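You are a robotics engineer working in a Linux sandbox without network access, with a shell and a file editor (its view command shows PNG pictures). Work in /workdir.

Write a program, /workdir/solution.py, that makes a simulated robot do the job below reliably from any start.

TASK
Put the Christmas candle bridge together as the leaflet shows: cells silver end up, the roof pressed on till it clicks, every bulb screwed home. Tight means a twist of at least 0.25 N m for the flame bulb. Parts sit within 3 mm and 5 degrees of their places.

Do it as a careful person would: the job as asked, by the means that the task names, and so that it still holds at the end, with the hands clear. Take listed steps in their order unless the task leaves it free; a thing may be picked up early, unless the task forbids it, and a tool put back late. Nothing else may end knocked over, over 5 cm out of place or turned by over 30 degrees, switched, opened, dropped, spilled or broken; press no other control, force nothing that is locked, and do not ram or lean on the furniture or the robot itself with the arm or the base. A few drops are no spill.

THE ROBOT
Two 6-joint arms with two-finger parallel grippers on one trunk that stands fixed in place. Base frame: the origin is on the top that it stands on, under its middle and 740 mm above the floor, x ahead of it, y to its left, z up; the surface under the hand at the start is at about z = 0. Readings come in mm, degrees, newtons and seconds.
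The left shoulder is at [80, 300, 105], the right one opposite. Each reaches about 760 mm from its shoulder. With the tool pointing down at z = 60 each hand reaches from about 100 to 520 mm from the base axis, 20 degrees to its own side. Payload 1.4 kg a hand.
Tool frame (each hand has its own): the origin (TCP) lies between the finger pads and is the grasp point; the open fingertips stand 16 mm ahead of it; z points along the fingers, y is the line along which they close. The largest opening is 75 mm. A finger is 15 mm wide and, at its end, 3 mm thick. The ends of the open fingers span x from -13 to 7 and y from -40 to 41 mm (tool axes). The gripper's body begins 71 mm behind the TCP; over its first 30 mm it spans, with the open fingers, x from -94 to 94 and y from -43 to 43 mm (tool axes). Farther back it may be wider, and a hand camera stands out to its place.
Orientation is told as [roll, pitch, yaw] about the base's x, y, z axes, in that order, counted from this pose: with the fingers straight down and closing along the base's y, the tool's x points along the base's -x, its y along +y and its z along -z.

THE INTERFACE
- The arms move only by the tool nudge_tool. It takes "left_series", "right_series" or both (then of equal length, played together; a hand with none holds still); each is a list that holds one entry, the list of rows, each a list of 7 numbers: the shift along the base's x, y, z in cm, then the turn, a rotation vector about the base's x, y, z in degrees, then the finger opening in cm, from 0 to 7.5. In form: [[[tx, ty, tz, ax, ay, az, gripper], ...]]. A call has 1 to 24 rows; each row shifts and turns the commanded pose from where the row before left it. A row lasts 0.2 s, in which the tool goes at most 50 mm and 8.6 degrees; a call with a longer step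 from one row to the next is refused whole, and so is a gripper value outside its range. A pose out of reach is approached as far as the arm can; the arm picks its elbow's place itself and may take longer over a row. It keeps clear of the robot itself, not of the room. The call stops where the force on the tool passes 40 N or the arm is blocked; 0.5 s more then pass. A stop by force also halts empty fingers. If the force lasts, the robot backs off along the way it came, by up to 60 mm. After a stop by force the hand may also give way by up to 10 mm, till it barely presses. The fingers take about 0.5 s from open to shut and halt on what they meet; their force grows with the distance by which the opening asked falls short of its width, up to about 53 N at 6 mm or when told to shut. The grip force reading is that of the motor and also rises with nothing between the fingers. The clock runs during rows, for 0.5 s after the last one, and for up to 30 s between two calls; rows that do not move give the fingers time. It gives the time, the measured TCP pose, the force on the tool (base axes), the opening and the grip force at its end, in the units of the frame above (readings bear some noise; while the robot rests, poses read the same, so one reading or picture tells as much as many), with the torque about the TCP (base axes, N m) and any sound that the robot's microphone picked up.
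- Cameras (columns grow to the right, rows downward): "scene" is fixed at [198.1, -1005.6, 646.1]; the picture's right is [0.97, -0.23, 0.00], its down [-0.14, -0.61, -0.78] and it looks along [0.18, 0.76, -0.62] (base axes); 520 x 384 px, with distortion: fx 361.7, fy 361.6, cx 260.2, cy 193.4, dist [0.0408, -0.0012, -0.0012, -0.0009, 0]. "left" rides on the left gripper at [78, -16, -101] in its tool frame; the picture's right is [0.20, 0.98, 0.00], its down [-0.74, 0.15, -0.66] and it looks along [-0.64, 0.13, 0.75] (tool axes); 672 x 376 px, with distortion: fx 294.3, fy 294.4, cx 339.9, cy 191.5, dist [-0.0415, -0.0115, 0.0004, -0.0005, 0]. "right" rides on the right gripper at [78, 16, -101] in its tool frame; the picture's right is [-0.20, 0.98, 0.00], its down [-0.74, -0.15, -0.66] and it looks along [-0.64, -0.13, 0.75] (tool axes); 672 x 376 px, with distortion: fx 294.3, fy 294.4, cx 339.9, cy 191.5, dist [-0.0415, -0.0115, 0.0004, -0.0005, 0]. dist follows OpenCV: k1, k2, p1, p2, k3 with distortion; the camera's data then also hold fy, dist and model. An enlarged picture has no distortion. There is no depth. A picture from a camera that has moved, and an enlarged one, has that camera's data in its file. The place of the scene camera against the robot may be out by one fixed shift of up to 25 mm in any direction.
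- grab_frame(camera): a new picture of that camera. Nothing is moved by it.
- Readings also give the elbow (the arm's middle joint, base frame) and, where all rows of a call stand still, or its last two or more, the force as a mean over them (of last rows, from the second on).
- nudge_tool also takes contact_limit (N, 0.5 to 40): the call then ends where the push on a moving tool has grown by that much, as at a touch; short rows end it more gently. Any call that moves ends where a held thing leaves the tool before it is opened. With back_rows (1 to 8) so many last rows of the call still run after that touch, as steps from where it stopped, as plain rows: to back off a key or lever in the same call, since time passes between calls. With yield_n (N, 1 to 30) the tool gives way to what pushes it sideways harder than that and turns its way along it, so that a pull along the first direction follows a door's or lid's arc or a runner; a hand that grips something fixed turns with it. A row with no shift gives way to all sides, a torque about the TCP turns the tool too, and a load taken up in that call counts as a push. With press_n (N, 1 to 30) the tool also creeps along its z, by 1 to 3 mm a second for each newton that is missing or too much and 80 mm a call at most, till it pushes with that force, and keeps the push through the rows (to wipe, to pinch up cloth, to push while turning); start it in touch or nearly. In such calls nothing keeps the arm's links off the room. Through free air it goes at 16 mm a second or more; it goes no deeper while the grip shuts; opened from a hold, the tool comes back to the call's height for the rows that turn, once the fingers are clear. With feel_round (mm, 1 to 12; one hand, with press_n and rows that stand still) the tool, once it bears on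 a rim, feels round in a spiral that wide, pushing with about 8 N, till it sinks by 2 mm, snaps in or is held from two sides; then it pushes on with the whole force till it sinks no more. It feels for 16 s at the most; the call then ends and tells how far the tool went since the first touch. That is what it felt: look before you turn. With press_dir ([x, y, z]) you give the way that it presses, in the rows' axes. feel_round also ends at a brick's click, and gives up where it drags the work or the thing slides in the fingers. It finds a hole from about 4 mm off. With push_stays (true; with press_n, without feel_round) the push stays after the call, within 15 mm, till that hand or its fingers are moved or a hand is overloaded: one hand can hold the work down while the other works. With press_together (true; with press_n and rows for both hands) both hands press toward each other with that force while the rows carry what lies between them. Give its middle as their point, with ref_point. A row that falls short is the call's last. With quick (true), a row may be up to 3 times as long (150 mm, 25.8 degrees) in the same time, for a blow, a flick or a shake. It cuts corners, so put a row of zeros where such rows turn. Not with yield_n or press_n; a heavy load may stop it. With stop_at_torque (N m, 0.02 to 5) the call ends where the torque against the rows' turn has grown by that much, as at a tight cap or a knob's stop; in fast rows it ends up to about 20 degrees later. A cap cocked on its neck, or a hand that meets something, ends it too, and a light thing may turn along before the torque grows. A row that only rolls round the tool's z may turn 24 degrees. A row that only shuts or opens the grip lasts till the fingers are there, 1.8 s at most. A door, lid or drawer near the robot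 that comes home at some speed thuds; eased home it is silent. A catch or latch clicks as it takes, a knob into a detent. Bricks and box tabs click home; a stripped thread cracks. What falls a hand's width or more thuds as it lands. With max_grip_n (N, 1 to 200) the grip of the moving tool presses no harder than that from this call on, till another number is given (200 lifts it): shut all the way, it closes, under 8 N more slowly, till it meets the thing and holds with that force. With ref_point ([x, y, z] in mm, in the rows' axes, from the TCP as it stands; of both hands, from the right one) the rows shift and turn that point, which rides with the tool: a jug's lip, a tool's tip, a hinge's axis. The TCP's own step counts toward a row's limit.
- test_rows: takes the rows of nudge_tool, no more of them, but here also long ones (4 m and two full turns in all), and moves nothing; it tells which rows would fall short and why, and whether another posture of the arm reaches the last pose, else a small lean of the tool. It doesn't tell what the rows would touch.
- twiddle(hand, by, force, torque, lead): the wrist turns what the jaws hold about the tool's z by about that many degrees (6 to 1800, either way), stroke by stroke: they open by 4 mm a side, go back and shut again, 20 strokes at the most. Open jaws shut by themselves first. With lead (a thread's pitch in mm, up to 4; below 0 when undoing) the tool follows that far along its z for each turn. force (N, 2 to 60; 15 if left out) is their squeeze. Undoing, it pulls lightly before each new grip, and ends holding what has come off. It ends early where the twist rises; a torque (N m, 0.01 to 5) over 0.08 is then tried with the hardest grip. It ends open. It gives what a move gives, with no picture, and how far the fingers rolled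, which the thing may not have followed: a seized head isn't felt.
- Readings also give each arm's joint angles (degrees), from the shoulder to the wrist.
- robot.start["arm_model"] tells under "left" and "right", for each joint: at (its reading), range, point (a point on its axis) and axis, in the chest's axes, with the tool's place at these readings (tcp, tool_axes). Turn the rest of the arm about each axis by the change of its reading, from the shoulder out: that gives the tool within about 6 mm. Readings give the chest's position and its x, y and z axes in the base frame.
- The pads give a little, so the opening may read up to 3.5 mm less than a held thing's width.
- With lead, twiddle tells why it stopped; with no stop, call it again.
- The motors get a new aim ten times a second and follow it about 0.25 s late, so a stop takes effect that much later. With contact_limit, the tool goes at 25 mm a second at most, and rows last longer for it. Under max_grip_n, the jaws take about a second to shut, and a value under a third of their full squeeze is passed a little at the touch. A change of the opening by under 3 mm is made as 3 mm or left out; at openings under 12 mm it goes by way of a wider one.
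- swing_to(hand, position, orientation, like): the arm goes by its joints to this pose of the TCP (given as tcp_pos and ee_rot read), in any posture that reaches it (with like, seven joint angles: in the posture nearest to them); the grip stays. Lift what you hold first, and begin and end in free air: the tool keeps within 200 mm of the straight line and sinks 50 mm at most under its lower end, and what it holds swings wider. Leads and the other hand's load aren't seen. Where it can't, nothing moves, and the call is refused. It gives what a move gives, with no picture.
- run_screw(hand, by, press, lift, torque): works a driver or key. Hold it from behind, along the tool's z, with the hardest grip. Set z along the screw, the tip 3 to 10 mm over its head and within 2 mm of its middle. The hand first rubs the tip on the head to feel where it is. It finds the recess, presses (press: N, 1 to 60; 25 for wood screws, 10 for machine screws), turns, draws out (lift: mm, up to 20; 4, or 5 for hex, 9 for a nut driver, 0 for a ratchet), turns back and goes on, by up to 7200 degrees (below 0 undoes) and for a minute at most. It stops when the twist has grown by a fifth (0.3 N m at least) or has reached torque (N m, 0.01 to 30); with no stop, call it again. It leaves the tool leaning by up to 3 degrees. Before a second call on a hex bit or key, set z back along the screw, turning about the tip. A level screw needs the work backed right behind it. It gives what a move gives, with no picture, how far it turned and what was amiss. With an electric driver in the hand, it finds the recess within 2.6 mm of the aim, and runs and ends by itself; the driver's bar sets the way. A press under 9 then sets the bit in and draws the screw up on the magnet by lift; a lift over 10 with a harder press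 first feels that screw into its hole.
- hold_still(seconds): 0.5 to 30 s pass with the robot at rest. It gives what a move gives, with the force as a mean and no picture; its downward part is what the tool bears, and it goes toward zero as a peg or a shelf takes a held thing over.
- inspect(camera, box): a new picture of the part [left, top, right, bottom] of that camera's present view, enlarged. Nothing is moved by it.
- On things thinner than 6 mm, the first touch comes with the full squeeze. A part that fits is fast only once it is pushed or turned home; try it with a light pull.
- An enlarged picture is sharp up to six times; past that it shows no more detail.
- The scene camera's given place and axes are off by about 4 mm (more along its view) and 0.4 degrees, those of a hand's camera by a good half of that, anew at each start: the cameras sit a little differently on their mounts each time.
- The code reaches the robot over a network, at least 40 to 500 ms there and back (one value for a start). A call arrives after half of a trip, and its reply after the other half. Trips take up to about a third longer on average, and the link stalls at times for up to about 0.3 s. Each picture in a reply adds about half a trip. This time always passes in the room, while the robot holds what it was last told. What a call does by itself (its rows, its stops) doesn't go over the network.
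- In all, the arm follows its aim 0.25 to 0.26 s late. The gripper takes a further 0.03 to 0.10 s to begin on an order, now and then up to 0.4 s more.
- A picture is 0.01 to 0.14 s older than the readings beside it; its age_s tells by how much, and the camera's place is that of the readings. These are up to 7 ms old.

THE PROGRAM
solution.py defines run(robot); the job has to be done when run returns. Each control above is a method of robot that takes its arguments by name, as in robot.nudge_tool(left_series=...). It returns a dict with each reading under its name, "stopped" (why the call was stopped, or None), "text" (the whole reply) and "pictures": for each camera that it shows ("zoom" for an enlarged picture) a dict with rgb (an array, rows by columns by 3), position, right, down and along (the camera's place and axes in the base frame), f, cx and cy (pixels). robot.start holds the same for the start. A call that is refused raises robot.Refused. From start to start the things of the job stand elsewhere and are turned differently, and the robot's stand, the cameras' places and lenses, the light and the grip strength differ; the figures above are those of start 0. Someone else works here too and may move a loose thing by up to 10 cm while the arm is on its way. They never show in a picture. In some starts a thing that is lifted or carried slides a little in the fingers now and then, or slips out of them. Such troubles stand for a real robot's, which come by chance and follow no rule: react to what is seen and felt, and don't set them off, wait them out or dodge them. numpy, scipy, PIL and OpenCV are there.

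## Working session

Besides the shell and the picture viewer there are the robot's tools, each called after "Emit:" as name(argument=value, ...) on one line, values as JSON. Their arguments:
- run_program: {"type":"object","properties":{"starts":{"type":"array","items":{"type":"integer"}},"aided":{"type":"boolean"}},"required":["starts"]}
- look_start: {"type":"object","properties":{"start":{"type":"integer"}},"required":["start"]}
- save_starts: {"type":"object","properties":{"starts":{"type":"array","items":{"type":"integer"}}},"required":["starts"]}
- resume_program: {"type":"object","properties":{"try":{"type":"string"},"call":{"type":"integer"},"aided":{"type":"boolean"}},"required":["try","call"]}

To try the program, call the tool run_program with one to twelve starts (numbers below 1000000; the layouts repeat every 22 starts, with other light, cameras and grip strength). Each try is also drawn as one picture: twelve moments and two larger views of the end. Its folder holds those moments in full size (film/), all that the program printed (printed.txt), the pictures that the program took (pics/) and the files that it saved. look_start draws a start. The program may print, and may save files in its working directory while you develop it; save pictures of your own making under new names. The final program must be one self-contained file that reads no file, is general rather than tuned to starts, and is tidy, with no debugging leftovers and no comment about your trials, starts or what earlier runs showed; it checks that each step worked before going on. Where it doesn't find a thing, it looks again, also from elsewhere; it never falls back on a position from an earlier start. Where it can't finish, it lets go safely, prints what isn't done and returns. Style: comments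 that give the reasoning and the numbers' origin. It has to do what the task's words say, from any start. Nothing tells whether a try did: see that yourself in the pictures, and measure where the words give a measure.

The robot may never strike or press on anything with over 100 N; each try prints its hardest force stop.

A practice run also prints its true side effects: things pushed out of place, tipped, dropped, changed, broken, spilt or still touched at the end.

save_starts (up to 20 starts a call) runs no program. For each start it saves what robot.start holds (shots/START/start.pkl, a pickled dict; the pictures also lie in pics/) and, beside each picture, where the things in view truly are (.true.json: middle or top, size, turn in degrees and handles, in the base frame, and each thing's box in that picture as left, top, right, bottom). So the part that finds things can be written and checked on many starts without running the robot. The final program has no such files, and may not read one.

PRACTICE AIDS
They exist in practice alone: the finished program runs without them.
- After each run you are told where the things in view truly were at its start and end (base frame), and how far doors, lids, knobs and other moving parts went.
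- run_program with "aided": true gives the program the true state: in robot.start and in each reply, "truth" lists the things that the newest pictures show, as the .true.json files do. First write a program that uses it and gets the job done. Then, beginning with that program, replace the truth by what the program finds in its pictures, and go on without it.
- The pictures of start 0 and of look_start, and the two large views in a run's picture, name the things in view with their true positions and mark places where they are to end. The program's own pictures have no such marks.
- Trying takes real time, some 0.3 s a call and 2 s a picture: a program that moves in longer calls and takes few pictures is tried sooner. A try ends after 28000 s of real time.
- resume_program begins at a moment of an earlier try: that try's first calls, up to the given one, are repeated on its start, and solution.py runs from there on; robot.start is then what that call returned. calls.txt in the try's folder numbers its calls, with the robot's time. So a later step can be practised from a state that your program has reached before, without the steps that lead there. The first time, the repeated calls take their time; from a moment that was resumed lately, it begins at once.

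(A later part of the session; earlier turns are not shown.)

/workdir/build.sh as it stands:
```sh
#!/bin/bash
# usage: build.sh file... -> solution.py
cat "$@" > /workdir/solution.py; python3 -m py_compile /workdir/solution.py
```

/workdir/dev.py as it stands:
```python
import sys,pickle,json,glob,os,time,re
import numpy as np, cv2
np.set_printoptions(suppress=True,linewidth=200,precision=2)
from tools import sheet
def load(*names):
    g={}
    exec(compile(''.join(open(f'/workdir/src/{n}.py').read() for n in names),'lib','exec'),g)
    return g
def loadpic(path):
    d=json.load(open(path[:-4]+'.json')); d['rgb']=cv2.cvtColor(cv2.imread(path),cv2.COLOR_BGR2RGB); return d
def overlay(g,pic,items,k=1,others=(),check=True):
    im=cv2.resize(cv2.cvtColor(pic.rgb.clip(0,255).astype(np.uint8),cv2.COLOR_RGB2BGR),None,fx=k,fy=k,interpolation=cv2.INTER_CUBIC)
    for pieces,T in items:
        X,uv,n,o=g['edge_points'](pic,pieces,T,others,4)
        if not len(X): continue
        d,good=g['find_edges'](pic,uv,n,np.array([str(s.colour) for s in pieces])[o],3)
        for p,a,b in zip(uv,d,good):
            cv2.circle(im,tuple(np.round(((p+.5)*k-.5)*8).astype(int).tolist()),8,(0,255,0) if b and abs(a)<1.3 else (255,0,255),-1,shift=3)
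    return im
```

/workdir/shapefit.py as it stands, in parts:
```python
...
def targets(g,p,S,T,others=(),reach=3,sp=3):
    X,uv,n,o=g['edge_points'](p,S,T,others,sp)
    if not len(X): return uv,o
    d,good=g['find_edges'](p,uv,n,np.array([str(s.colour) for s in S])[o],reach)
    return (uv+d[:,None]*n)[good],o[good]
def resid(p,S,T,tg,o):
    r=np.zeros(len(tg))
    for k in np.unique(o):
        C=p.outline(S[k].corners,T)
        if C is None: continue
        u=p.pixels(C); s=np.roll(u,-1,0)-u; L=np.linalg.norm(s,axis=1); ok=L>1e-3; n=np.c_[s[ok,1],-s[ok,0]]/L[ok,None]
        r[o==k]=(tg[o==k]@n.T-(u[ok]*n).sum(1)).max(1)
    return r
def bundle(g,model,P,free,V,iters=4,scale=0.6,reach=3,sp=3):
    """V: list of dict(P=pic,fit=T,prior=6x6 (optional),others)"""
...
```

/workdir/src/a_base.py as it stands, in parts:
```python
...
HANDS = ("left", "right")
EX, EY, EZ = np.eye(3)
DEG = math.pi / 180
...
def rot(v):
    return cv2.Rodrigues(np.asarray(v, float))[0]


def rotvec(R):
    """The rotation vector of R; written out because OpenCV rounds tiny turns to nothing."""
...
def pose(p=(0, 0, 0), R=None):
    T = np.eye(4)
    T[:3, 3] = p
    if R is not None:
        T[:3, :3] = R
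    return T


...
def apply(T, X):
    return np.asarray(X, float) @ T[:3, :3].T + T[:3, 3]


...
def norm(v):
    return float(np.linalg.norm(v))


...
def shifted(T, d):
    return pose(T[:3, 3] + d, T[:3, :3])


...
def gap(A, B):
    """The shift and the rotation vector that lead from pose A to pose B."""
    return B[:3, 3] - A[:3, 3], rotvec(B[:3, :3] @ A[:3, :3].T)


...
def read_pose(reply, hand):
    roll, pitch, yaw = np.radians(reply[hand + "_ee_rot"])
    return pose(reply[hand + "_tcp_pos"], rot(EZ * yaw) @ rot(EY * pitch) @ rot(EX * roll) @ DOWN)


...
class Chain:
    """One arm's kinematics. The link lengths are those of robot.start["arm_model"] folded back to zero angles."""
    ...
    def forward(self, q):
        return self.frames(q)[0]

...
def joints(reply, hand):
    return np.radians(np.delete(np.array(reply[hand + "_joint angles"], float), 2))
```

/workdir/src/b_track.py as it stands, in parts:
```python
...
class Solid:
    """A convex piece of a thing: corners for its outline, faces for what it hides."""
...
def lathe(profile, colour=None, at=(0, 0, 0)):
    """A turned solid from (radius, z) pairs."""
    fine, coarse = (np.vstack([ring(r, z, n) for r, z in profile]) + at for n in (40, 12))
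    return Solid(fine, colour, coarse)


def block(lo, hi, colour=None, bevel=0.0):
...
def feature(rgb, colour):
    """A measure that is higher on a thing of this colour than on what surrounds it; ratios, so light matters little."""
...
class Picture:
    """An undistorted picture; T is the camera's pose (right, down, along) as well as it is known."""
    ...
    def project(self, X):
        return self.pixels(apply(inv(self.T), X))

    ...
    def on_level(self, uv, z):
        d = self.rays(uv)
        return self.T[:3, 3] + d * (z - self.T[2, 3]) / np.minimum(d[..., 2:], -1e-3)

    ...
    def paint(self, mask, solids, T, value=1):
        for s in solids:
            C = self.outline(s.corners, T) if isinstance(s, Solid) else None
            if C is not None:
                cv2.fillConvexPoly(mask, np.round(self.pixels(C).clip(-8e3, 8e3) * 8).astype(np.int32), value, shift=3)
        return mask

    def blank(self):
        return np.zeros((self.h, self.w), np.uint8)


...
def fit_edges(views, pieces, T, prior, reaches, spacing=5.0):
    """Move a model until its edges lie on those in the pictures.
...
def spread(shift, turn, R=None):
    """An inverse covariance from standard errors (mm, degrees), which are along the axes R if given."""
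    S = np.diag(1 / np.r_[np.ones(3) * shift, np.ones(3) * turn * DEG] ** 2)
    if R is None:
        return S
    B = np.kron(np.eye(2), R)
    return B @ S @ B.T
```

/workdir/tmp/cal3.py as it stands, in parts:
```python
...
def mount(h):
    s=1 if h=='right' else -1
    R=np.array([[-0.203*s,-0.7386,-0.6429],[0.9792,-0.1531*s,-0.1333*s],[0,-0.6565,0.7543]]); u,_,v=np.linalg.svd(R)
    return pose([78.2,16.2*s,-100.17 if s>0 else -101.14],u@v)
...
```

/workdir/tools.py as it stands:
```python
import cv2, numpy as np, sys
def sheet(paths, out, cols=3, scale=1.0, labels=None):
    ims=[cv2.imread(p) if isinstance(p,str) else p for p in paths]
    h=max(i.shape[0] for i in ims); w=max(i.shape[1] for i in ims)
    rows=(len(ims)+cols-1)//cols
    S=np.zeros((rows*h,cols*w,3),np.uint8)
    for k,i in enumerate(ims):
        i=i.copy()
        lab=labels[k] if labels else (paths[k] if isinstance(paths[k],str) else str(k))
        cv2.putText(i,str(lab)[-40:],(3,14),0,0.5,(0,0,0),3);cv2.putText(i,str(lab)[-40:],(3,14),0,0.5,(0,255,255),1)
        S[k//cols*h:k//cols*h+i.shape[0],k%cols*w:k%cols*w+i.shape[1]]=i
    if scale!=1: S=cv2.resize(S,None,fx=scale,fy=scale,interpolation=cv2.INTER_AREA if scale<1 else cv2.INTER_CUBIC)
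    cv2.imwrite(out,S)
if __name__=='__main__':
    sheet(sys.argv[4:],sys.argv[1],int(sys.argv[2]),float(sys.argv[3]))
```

```bash
cd /workdir
./py - <<'E'
from cal3 import *
s=pickle.load(open('shots/0/start.pkl','rb')); ch=Chain(s,'right'); p=Picture(s['pictures']['right'])
for q in ([0,-15,92,84,62,90],[0,-15,92,84,118,90],[0,-25,100,84,118,90],[0,-25,100,84,62,-90],[0,-30,108,84,118,100],[0,-30,108,84,62,-100],[0,-30,115,84,90,0],[0,-45,130,84,90,0],[0,-45,130,84,105,40]):
    T=ch.forward(np.radians(q)); p.T=T@mount('right')
    print(q,'tcp',T[:3,3].round(),'cam',p.T[:3,3].round(),(p.on_level([[0,0],[340,0],[671,0],[0,170],[340,150],[671,170]],0)[:,:2]-[60,-300]).round().astype(int).tolist())
E
```

```text
[0, -15, 92, 84, 62, 90] tcp [ 302. -183.  284.] cam [ 277. -161.  408.] [[-20, 328], [344, 296], [924, 244], [-81, 160], [308, 107], [949, -58]]
[0, -15, 92, 84, 118, 90] tcp [ 316. -339.  245.] cam [ 314. -223.  299.] [[93, -28], [346, -149], [1084, -502], [-74, -148], [287, -442], [309227, -328780]]
[0, -25, 100, 84, 118, 90] tcp [ 276. -339.  240.] cam [ 273. -223.  294.] [[68, -25], [314, -148], [1127, -553], [-88, -136], [256, -435], [303563, -323122]]
[0, -25, 100, 84, 62, -90] tcp [ 276. -261.  240.] cam [ 242. -377.  283.] [[890, 159], [302, 145], [18, 138], [6958, 3349], [371, 508], [-162, 398]]
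[0, -30, 108, 84, 118, 100] tcp [ 257. -340.  216.] cam [ 268. -227.  276.] [[73, 14], [279, -130], [958, -602], [-72, -61], [190, -357], [237852, -341916]]
[0, -30, 108, 84, 62, -100] tcp [ 257. -260.  216.] cam [ 239. -378.  264.] [[824, 230], [266, 124], [16, 77], [5840, 3889], [274, 428], [-155, 260]]
[0, -30, 115, 84, 90, 0] tcp [ 189. -300.  170.] cam [  94. -284.  254.] [[67, -236], [120, 9], [176, 266], [210, -426], [274, -23], [418, 410]]
[0, -45, 130, 84, 90, 0] tcp [ 135. -300.  129.] cam [  39. -284.  212.] [[7, -194], [51, 10], [98, 225], [126, -353], [180, -16], [300, 345]]
[0, -45, 130, 84, 105, 40] tcp [ 145. -316.  129.] cam [  81. -229.  198.] [[-94, -140], [79, -9], [245, 115], [-133, -409], [170, -130], [499, 74]]
```

```bash
cd /workdir; cat > tmp/survey.py <<'E'

import pickle
def run(robot):
    st={'r':robot.start}; ch={h:Chain(robot.start,h) for h in HANDS}; log=[]; truth=[]
    def play(paths,g,still):
        R={}
        for h,Ts in paths.items():
            R[h]=[[*(gap(A,B)[0]/10),*np.degrees(gap(A,B)[1]),g] for A,B in zip(Ts,Ts[1:])]
        n=max(map(len,R.values()))+still
        for h in R: R[h]+=[[0,0,0,0,0,0,g]]*(n-len(R[h]))
        for i in range(0,n,24):
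            st['r']=robot.nudge_tool(**{h+'_series':[R[h][i:i+24]] for h in R})
            if st['r']['stopped']: print('STOP',st['r']['stopped'])
            for k in st['r']:
                if 'reach' in k or 'clear' in k: print(k,st['r'][k][:100])
    def jpath(h,q1):
        q0=joints(st['r'],h)
        for n in range(1,200):
            Ts=[ch[h].forward(q0+(q1-q0)*s) for s in np.linspace(0,1,n+1)]
            if all(norm(gap(A,B)[0])<48 and norm(gap(A,B)[1])<8.4*DEG for A,B in zip(Ts,Ts[1:])): return Ts
    def snap(h,tag):
        r=robot.grab_frame(camera=h); truth.extend(r.get('truth',[]))
        log.append(dict(hand=h,tag=tag,pic=r['pictures'][h],r={k:v for k,v in st['r'].items() if k!='pictures'}))
    P={}
    for h in HANDS:
        T=read_pose(st['r'],h); q=joints(st['r'],h); out=rot(EZ*ch[h].sign*q[0])
        P[h]=[pose(T[:3,3]+[0,0,12*i],rot(out@-EY*3.2*i*DEG)@T[:3,:3]) for i in range(11)]
    play(P,7.5,0)
    A=lambda a:[a,-15,92,84,62,90]; B=lambda a:[a,-15,92,84,118,-90]; C=lambda a,b:[a,-22,90,b,90,0]; D=lambda a:[a,5,74,80,70,50]; E=lambda a:[a,-35,108,78,108,-45]
    seq=[A(a) for a in (45,20,-5,-30,-55,-80,-105)]+[C(-35,84)]+[B(a) for a in (-45,-15,15,45,75)]+[E(45),C(35,76),D(0)]
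    for k in range(len(seq)):
        play({'right':jpath('right',np.radians(seq[k])),'left':jpath('left',np.radians(seq[(k+7)%len(seq)]))},0,3)
        for h in HANDS: snap(h,'view')
    if robot.start['pictures']['scene']['f'] in (384.3,378.5):
        for g in (1.5,3,5,7.5):
            play({h:[] for h in HANDS},g,5)
            for h in HANDS: snap(h,'gap')
    pickle.dump(dict(log=log,truth=truth,start=robot.start),open('log.pkl','wb'))
E
./build.sh src/a_base.py tmp/survey.py
```

```text
(no output)
```

Emit:
run_program(starts=[6,20], aided=true)

```text
start 6: the program ran to its end; ended at 77 s after 61 calls; force stops 0; side effects: none; picture: runs/008_start6/film.png
truly, at the start (base frame, mm): drip dish middle [213.0, 450.0, 6.0], turned -1.0 degrees; candle sleeve middle [221.0, 396.0, 31.0], turned -154.0 degrees; drip dish middle [173.0, 58.0, 6.0], turned -112.0 degrees; candle sleeve middle [465.0, 291.0, 31.0], turned 160.0 degrees; drip dish middle [539.0, 110.0, 6.0], turned -63.0 degrees; candle sleeve middle [476.0, 207.0, 31.0], turned 107.0 degrees; drip dish middle [318.0, 248.0, 6.0], turned 131.0 degrees; candle sleeve middle [209.0, -15.0, 31.0], turned -143.0 degrees; drip dish middle [213.0, 188.0, 6.0], turned 73.0 degrees; candle sleeve middle [217.0, 302.0, 31.0], turned -135.0 degrees; green cell middle [201.0, -58.0, 25.0], turned 17.0 degrees; green cell middle [465.0, -294.0, 25.0], turned 86.0 degrees; flame bulb middle [356.0, -568.0, 10.0], turned -88.0 degrees; flame bulb middle [265.0, -462.0, 10.0], turned -151.0 degrees; flame bulb middle [461.0, -529.0, 10.0], turned 30.0 degrees; flame bulb middle [347.0, -416.0, 10.0], turned -125.0 degrees
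truly, at the end (base frame, mm): drip dish middle [213.0, 450.0, 6.0], turned -1.0 degrees; candle sleeve middle [221.0, 396.0, 31.0], turned -154.0 degrees; drip dish middle [173.0, 58.0, 6.0], turned -112.0 degrees; candle sleeve middle [465.0, 291.0, 31.0], turned 160.0 degrees; drip dish middle [539.0, 110.0, 6.0], turned -63.0 degrees; candle sleeve middle [476.0, 207.0, 31.0], turned 107.0 degrees; drip dish middle [318.0, 248.0, 6.0], turned 131.0 degrees; candle sleeve middle [209.0, -15.0, 31.0], turned -143.0 degrees; drip dish middle [213.0, 188.0, 6.0], turned 73.0 degrees; candle sleeve middle [217.0, 302.0, 31.0], turned -135.0 degrees; green cell middle [201.0, -58.0, 25.0], turned 17.0 degrees; green cell middle [465.0, -294.0, 25.0], turned 86.0 degrees; flame bulb middle [356.0, -568.0, 10.0], turned -88.0 degrees; flame bulb middle [265.0, -462.0, 10.0], turned -151.0 degrees; flame bulb middle [461.0, -529.0, 10.0], turned 30.0 degrees; flame bulb middle [347.0, -416.0, 10.0], turned -125.0 degrees

start 20: the program ran to its end; ended at 44 s after 50 calls; force stops 0; side effects: none; picture: runs/008_start20/film.png
truly, at the start (base frame, mm): drip dish middle [135.0, 219.0, 6.0], turned 105.0 degrees; candle sleeve middle [13.0, -134.0, 31.0], turned -47.0 degrees; drip dish middle [208.0, -275.0, 6.0], turned -172.0 degrees; drip dish middle [138.0, -125.0, 6.0], turned -125.0 degrees; candle sleeve middle [15.0, 105.0, 31.0], turned 41.0 degrees; drip dish middle [311.0, 178.0, 6.0], turned -83.0 degrees; candle sleeve middle [107.0, -42.0, 31.0], turned 69.0 degrees; drip dish middle [320.0, -300.0, 6.0], turned 130.0 degrees; candle sleeve middle [105.0, -189.0, 31.0], turned 59.0 degrees; green cell middle [163.0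, -347.0, 25.0], turned 126.0 degrees; green cell middle [386.0, -492.0, 25.0], turned 109.0 degrees; flame bulb middle [700.0, -601.0, 10.0], turned -162.0 degrees; flame bulb middle [538.0, -408.0, 10.0], turned 147.0 degrees; flame bulb middle [355.0, -339.0, 10.0], turned -61.0 degrees; flame bulb middle [725.0, -402.0, 10.0], turned 152.0 degrees; flame bulb middle [638.0, -363.0, 10.0], turned 134.0 degrees
truly, at the end (base frame, mm): drip dish middle [135.0, 219.0, 6.0], turned 105.0 degrees; candle sleeve middle [13.0, -134.0, 31.0], turned -47.0 degrees; drip dish middle [208.0, -275.0, 6.0], turned -172.0 degrees; candle sleeve middle [-45.0, 62.0, 31.0], turned -18.0 degrees; drip dish middle [138.0, -125.0, 6.0], turned -125.0 degrees; candle sleeve middle [15.0, 105.0, 31.0], turned 41.0 degrees; drip dish middle [311.0, 178.0, 6.0], turned -83.0 degrees; candle sleeve middle [107.0, -42.0, 31.0], turned 69.0 degrees; drip dish middle [320.0, -300.0, 6.0], turned 130.0 degrees; candle sleeve middle [105.0, -189.0, 31.0], turned 59.0 degrees; green cell middle [163.0, -347.0, 25.0], turned 126.0 degrees; green cell middle [386.0, -492.0, 25.0], turned 109.0 degrees; flame bulb middle [700.0, -601.0, 10.0], turned -162.0 degrees; flame bulb middle [538.0, -408.0, 10.0], turned 147.0 degrees; flame bulb middle [355.0, -339.0, 10.0], turned -61.0 degrees; flame bulb middle [725.0, -402.0, 10.0], turned 152.0 degrees
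STOP stopped in row 11 (left hand): the arm was blocked (forearm on something outside); the commanded pose is now the measured one
STOP stopped in row 3 (left hand): the arm was blocked; the commanded pose is now the measured one
STOP stopped in row 4 (left hand): the arm was blocked (forearm on something outside); the commanded pose is now the measured one
STOP stopped in row 2 (left hand): the arm was blocked; the commanded pose is now the measured one
STOP stopped in row 2 (left hand): the arm was blocked; the commanded pose is now the measured one
STOP stopped in row 2 (left hand): the arm was blocked; the commanded pose is now the measured one
```

```bash
cd /workdir; ./py - <<'E'
from dev import *
L=pickle.load(open(glob.glob('runs/008_start20/log.pkl')[0],'rb'))['log']
sheet([cv2.cvtColor(l['pic']['rgb'],cv2.COLOR_RGB2BGR) for l in L if l['hand']=='right'][:16],'tmp/a.png',4,0.6)
E
```

```text
(no output)
```

View /workdir/tmp/a.png

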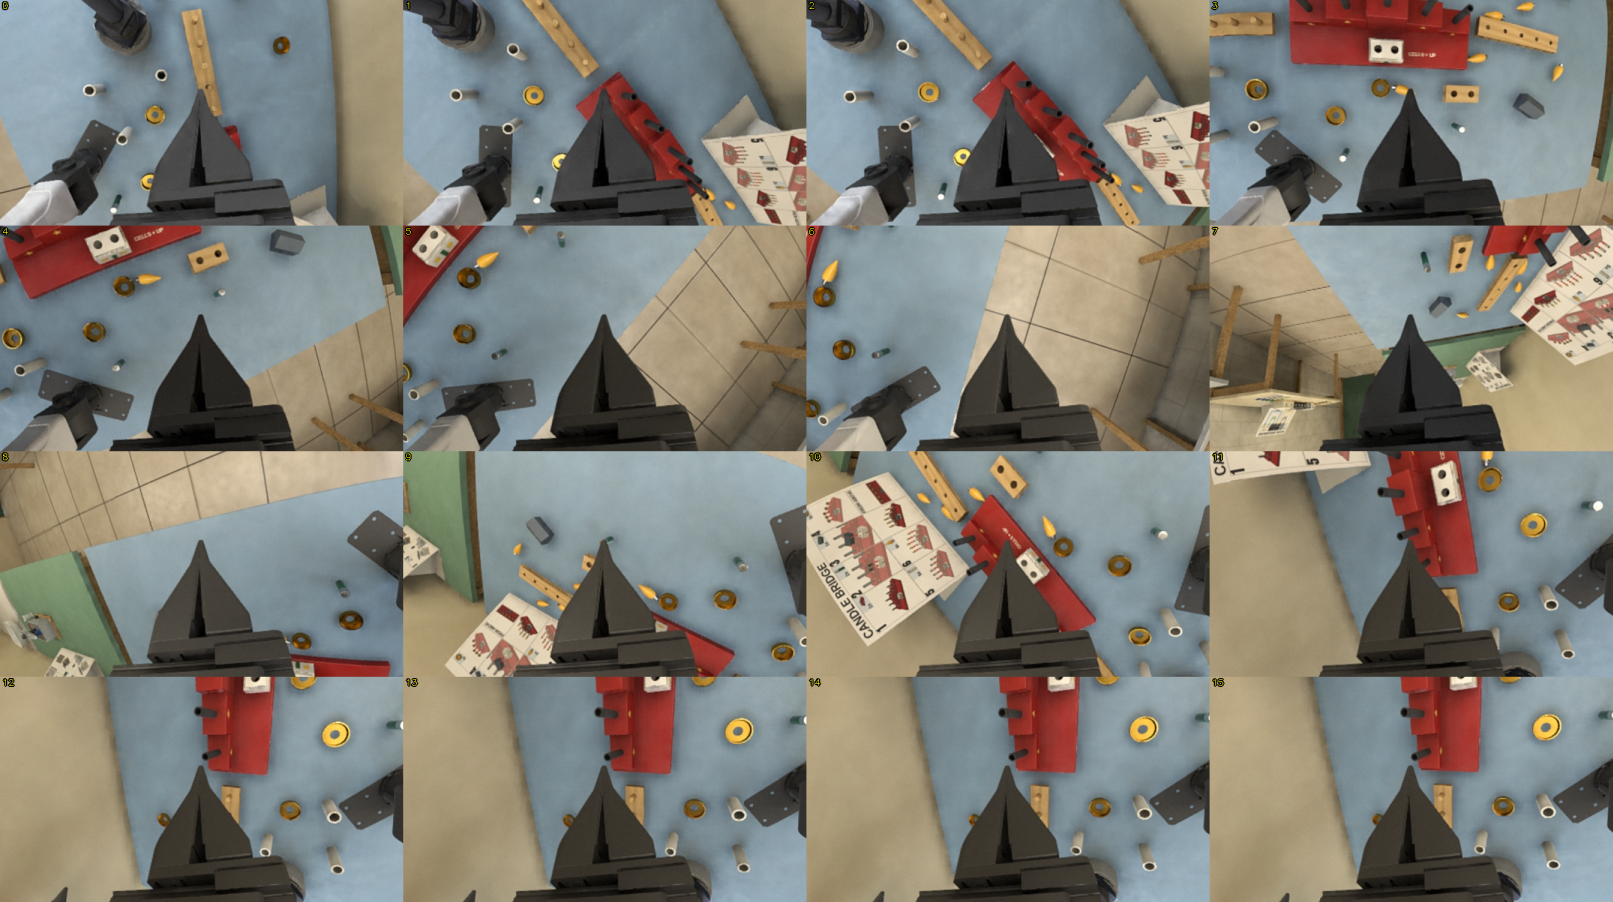

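```bash
cd /workdir; cat > src/c_things.py <<'E'


# ---------------------------------------------------------------- the things (sizes measured from pictures, mm)

# The bridge's axes: origin on the table under the middle post, x away from the cottage, y along the row.
PITCH, POST_RADIUS, POST_LENGTH = 72.0, 7.0, 66.0
STEPS = [np.array([0.0, k * PITCH, 86.0 - 24.0 * abs(k)]) for k in range(-2, 3)]
COTTAGE_X, EAVES, LIP = -70.0, 42.0, 50.0
CELL_HOLES = [np.array([COTTAGE_X, y, LIP]) for y in (-16.0, 16.0)]

PLATE = [block((-96.8, -188.8, 0), (29.1, 188.8, 16), "red", 1.5)]
BLOCKS = [block((-23.3, y - 35.3, 13), (23.3, y + 35.3, z), "red", 1.5) for _, y, z in STEPS]
POSTS = [[lathe([(6.95, 0), (6.95, POST_LENGTH)], "dark", s), Rim(s + EZ * POST_LENGTH, 5.5, "dark")] for s in STEPS]
WALLS = [block((COTTAGE_X - 20.9, -33.9, 16), (COTTAGE_X + 20.9, 33.9, EAVES), "white")]
COTTAGE_TOP = [block((COTTAGE_X - 17.5, -30.4, EAVES), (COTTAGE_X + 17.5, 30.4, LIP), "white")]
HOLE_RIMS = [Rim(c, 7.5, "dark") for c in CELL_HOLES]
BARE_BRIDGE = PLATE + BLOCKS + sum(POSTS, []) + WALLS + COTTAGE_TOP + HOLE_RIMS


def on_table(x, y, yaw=0.0):
    return pose((x, y, 0), rot(EZ * yaw))


def yaw_of(T):
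    return math.atan2(T[1, 0], T[0, 0])


def find_bridge(pic):
    """The bridge's pose from one picture without a prior, and how well it explains the picture (0 to 1)."""
    red = feature(pic.rgb, "red") > 0.5
    blue = pic.rgb[..., 2] > 1.12 * pic.rgb[..., 0] + 4
    # Red speaks for the bridge and bare table against it; anything else may be an arm in front of it.
    votes = np.where(red, 1.0, np.where(blue, -1.0, -0.1)).astype(np.float32) * (pic.covered == 0)
    joined = cv2.morphologyEx(red.astype(np.uint8), cv2.MORPH_CLOSE, np.ones((3, 3), np.uint8))
    count, _, stats, centres = cv2.connectedComponentsWithStats(joined)
    best, best_score = None, 0.0
    for blob in 1 + np.argsort(-stats[1:, cv2.CC_STAT_AREA])[:3]:
        X = pic.on_level(centres[blob], 30)
        if norm(X[:2]) > 900 or stats[blob, cv2.CC_STAT_AREA] < 30:
            continue
        span = int(min(130 * pic.f / norm(X - pic.T[:3, 3]), 150))
        field = cv2.copyMakeBorder(votes, span, span, span, span, cv2.BORDER_CONSTANT, value=0)
        for yaw in np.arange(-90, 91, 6) * DEG:
            T = on_table(X[0], X[1], yaw) @ pose((25, 0, 0))
            shape = pic.paint(pic.blank(), PLATE + BLOCKS, T)
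            shape = pic.paint(shape.astype(np.float32), WALLS + COTTAGE_TOP, T, -1.0)
            u, v, w, h = cv2.boundingRect((shape != 0).astype(np.uint8))
            if w * h == 0:
                continue
            match = cv2.matchTemplate(field[v:v + h + 2 * span, u:u + w + 2 * span], shape[v:v + h, u:u + w], cv2.TM_CCORR)
            _, score, _, (du, dv) = cv2.minMaxLoc(match)
            score /= np.abs(shape).sum()
            if score > best_score:
                best, best_score = shifted(T, pic.on_level(centres[blob] + (du - span, dv - span), 30) - X), score
    return best, best_score
E
cat > tmp/room.py <<'E'
from dev import *
g=load('a_base','b_track','c_things'); globals().update(g)
ims=[]; out={}
for s in range(40):
    st=pickle.load(open(f'shots/{s}/start.pkl','rb')); p=Picture(st['pictures']['scene']); t=time.time()
    T,sc=find_bridge(p); f=fit_edges([(p,[])],BARE_BRIDGE,T,spread([30,30,.1],[.01,.01,8]),(6,4,3,2,2),3); out[s]=f.T
    print(s,f.T[:2,3].round().astype(int),round(yaw_of(f.T)/DEG,1),'%.2f %.2f'%(sc,f.share),end=' | ')
    if s in (1,2,3,6,9,13,18,20,24):
        xx,yy=np.meshgrid(np.arange(400,-500,-3.),np.arange(750,-800,-3.),indexing='ij')
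        im=cv2.remap(p.rgb,p.project(apply(f.T,np.dstack([xx,yy,0*xx]))).astype(np.float32),None,cv2.INTER_LINEAR)[...,::-1].clip(0,255).astype(np.uint8).copy()
        for x in range(-400,400,100):
            for y in range(-700,800,100): cv2.circle(im,(int((750-y)/3),int((400-x)/3)),1+(x==0 and y==0)*2,(0,255,0),-1)
        ims.append(im)
print(time.time()-t); sheet(ims,'tmp/a.png',3); pickle.dump(out,open('tmp/bridges.pkl','wb'))
E
./py tmp/room.py
```

```text
0 [ 390 -209] -0.1 0.60 0.81 | 1 [ 414 -280] -0.1 0.56 0.68 | 2 [410 -16] 0.2 0.41 0.65 | 3 [411 109] -0.4 0.77 0.92 | 4 [ 421 -291] 0.2 0.70 0.81 | 5 [ 389 -202] -0.3 0.70 0.88 | 6 [407 -38] -0.3 0.68 0.89 | 7 [ 421 -308] -0.7 0.71 0.85 | 8 [419 -99] 0.3 0.51 0.63 | 9 [ 428 -305] 0.5 0.74 0.81 | 10 [440  48] -0.5 0.51 0.61 | 11 [ 420 -293] -0.4 0.72 0.86 | 12 [ 388 -102] -0.0 0.59 0.48 | 13 [ 420 -204] -0.5 0.11 0.38 | 14 [419  17] 0.1 0.37 0.46 | 15 [ 399 -286] 0.8 0.76 0.78 | 16 [400  -2] 0.3 0.24 0.49 | 17 [ 431 -210] 0.1 0.52 0.64 | 18 [404  99] 0.2 0.79 0.94 | 19 [427   6] 0.3 0.51 0.65 | 20 [ 430 -226] 44.7 0.64 0.90 | 21 [ 425 -295] -0.2 0.64 0.85 | 22 [ 398 -231] -0.4 0.47 0.68 | 23 [ 419 -283] 1.0 0.78 0.87 | 24 [416  10] 0.1 0.63 0.78 | 25 [432  77] -0.2 0.81 0.96 | 26 [ 403 -307] -0.1 0.60 0.76 | 27 [ 396 -203] -0.3 0.68 0.84 | 28 [ 521 -273] 32.1 0.30 0.17 | 29 [ 385 -299] -0.4 0.64 0.75 | 30 [408 -81] -0.5 0.56 0.75 | 31 [ 402 -288] 0.0 0.77 0.88 | 32 [594   1] -65.6 0.30 0.14 | 33 [ 395 -355] -0.3 0.71 0.84 | 34 [ 414 -107] -0.1 0.57 0.47 | 35 [ 415 -179] 0.1 0.34 0.56 | 36 [409  21] -0.1 0.34 0.51 | 37 [ 410 -303] 0.8 0.77 0.88 | 38 [464  11] -30.7 0.45 0.12 | 39 [ 420 -200] -0.2 0.77 0.88 | 0.12254095077514648
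```

View /workdir/tmp/a.png

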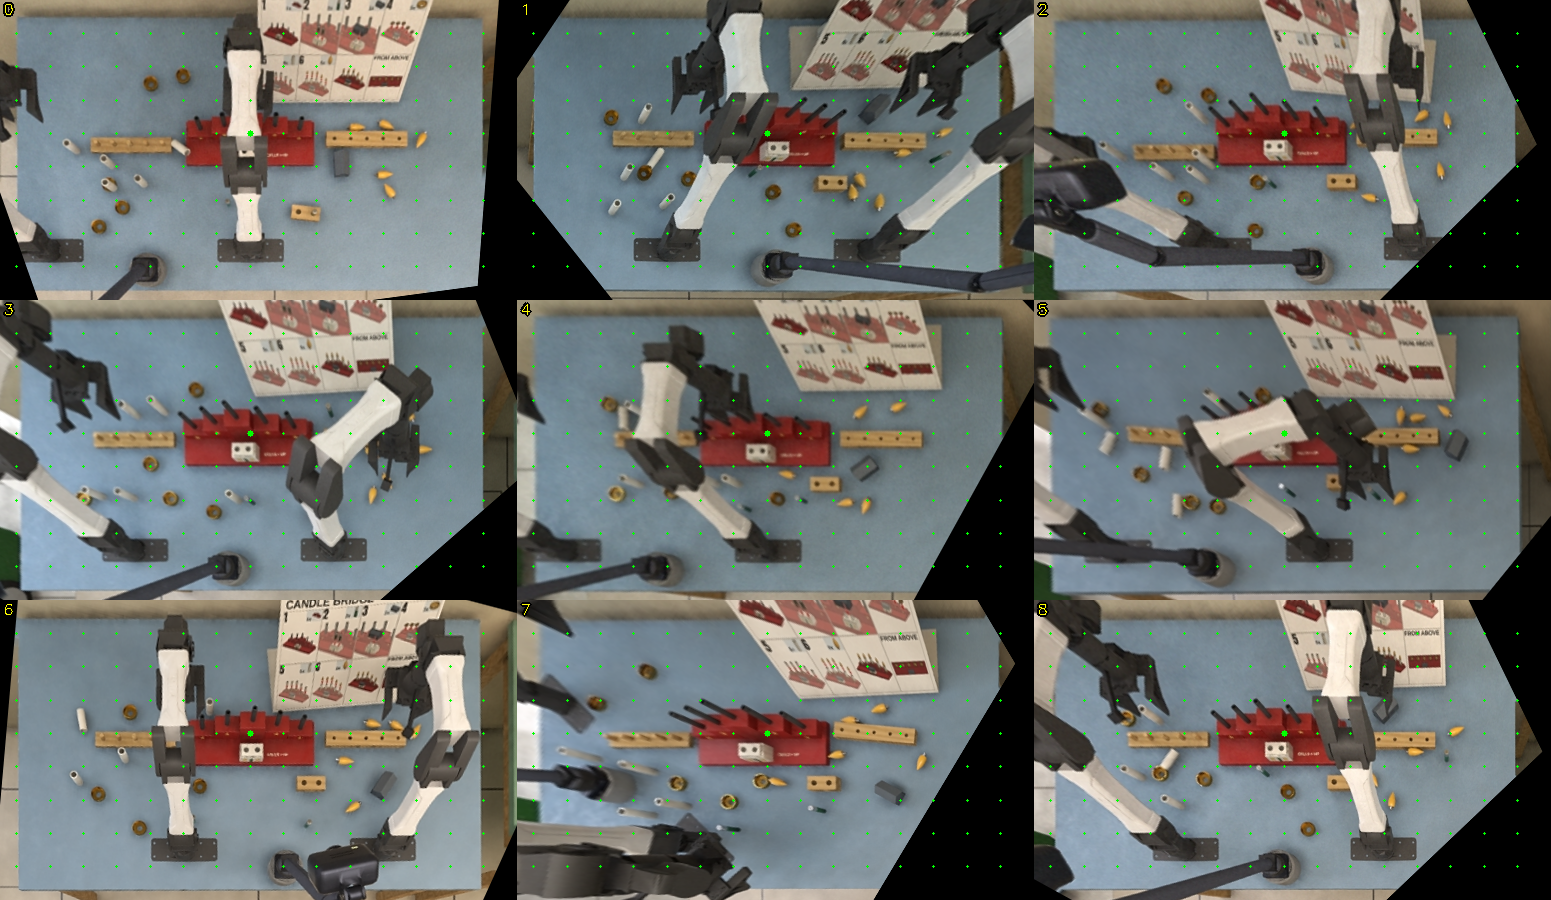

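```bash
cd /workdir
cat > tmp/fing.py <<'E'
from dev import *
from shapefit import targets,resid
g=load('a_base','b_track','c_things'); globals().update(g)
from cal3 import mount
F0=dict(z0=16,a0=5,b0=-5,t0=3,z1=-10,a1=7,b1=-25,t1=7,z2=-50,a2=10,b2=-56,t2=24,z3=-68,a3=11,b3=-70,t3=24,gap=0,w0=0)
def model(P,gap):
    out=[]
    for s in (-1,1):
        sec=[[(x,s*(gap/2+P['gap']+y),P[f'z{i}']) for x in (P[f'a{i}'],P[f'b{i}']) for y in (0,P[f't{i}'])] for i in range(4)]
        out+=[Solid(sec[0]+sec[1],'dark'),Solid(sec[1]+sec[2]+sec[3],'dark')]
    return out
V=[]
for l in pickle.load(open('runs/008_start6/log.pkl','rb'))['log'][-14:]: V.append(dict(P=Picture(l['pic']),h=l['hand'],gap=l['r'][l['hand']+'_finger_gap'],key=(6,l['hand'])))
for s in range(7,22):
    st=pickle.load(open(f'shots/{s}/start.pkl','rb'))
    for h in HANDS: V.append(dict(P=Picture(st['pictures'][h]),h=h,gap=st[h+'_finger_gap'],key=(s,h)))
print([v['gap'] for v in V[:14]])
for v in V: v['P'].T=mount(v['h']); v['P'].covered[300:]=1
keys=sorted({v['key'] for v in V}); Ts={k:np.eye(4) for k in keys}; P=dict(F0); free=['a0','b0','t0','z1','a1','b1','t1','z2','a2','b2','t2','gap','z0']
pr=spread(2,0.25)
for it,reach in enumerate((10,8,6,4,3,3,3,3)):
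    if it<4:
        for k in keys:
            v=[v for v in V if v['key']==k][-1]; Ts[k]=fit_edges([(v['P'],[])],model(P,v['gap']),np.eye(4),pr,(12,8,reach,reach),3).T
    n=len(free)+6*len(keys); H=np.eye(n)*0.02; b=np.zeros(n); b[:len(free)]=0.02*np.array([P[k]-F0[k] for k in free]); rr=[]
    for v in V:
        p=v['P']; T=Ts[v['key']]; S=model(P,v['gap']); tg,o=targets(g,p,S,T,(),reach,3); r=resid(p,S,T,tg,o); J=np.zeros((len(r),n)); rr.append(r)
        for i,k in enumerate(free): J[:,i]=(resid(p,model({**P,k:P[k]+.05},v['gap']),T,tg,o)-r)/.05
        j=len(free)+6*keys.index(v['key'])
        for i,e in enumerate(np.diag([.05]*3+[3e-4]*3)): J[:,j+i]=(resid(p,S,pose(T[:3,3]+e[:3],rot(e[3:])@T[:3,:3]),tg,o)-r)/e.sum()
        w=1/(1+(r/(reach*.3))**2)**2/0.16/(1+len(r)/40); H+=(J*w[:,None]).T@J; b+=J.T@(w*r)
    for i,k in enumerate(keys):
        j=len(free)+6*i; H[j:j+6,j:j+6]+=pr; b[j:j+6]+=pr@np.concatenate(gap(np.eye(4),Ts[k]))
    x=-np.linalg.solve(H,b)
    for i,k in enumerate(free): P[k]+=x[i]
    for i,k in enumerate(keys): e=x[len(free)+6*i:][:6]; Ts[k]=pose(Ts[k][:3,3]+e[:3],rot(e[3:])@Ts[k][:3,:3])
print(np.median(abs(np.concatenate(rr))),{k:round(float(P[k]),1) for k in free})
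for h in HANDS:
    E=np.array([np.r_[Ts[k][:3,3],rotvec(Ts[k][:3,:3])/DEG] for k in keys if k[1]==h]); print(h,E.mean(0),E.std(0))
sheet([overlay(g,v['P'],[(model(P,v['gap']),Ts[v['key']])],1.5)[170:,120:900] for v in (V[4],V[7],V[10],V[13])],'tmp/a.png',2)
E
./py tmp/fing.py
```

```text
[0.0, 0.0, 0.0, 0.0, 0.0, 0.0, 15.2, 15.2, 30.0, 30.0, 50.0, 50.0, 75.1, 75.1]
0.2566479444462857 {'a0': 9.0, 'b0': -4.0, 't0': 2.6, 'z1': -10.9, 'a1': 9.9, 'b1': -23.2, 't1': 6.5, 'z2': -52.3, 'a2': 10.0, 'b2': -56.0, 't2': 23.6, 'gap': -0.3, 'z0': 16.3}
left [-2.67 -0.46 -2.29  0.03  0.02 -0.  ] [1.48 1.47 1.73 0.13 0.09 0.08]
right [-2.5   0.07 -0.94  0.13  0.06 -0.02] [2.13 1.28 2.21 0.08 0.08 0.09]
```

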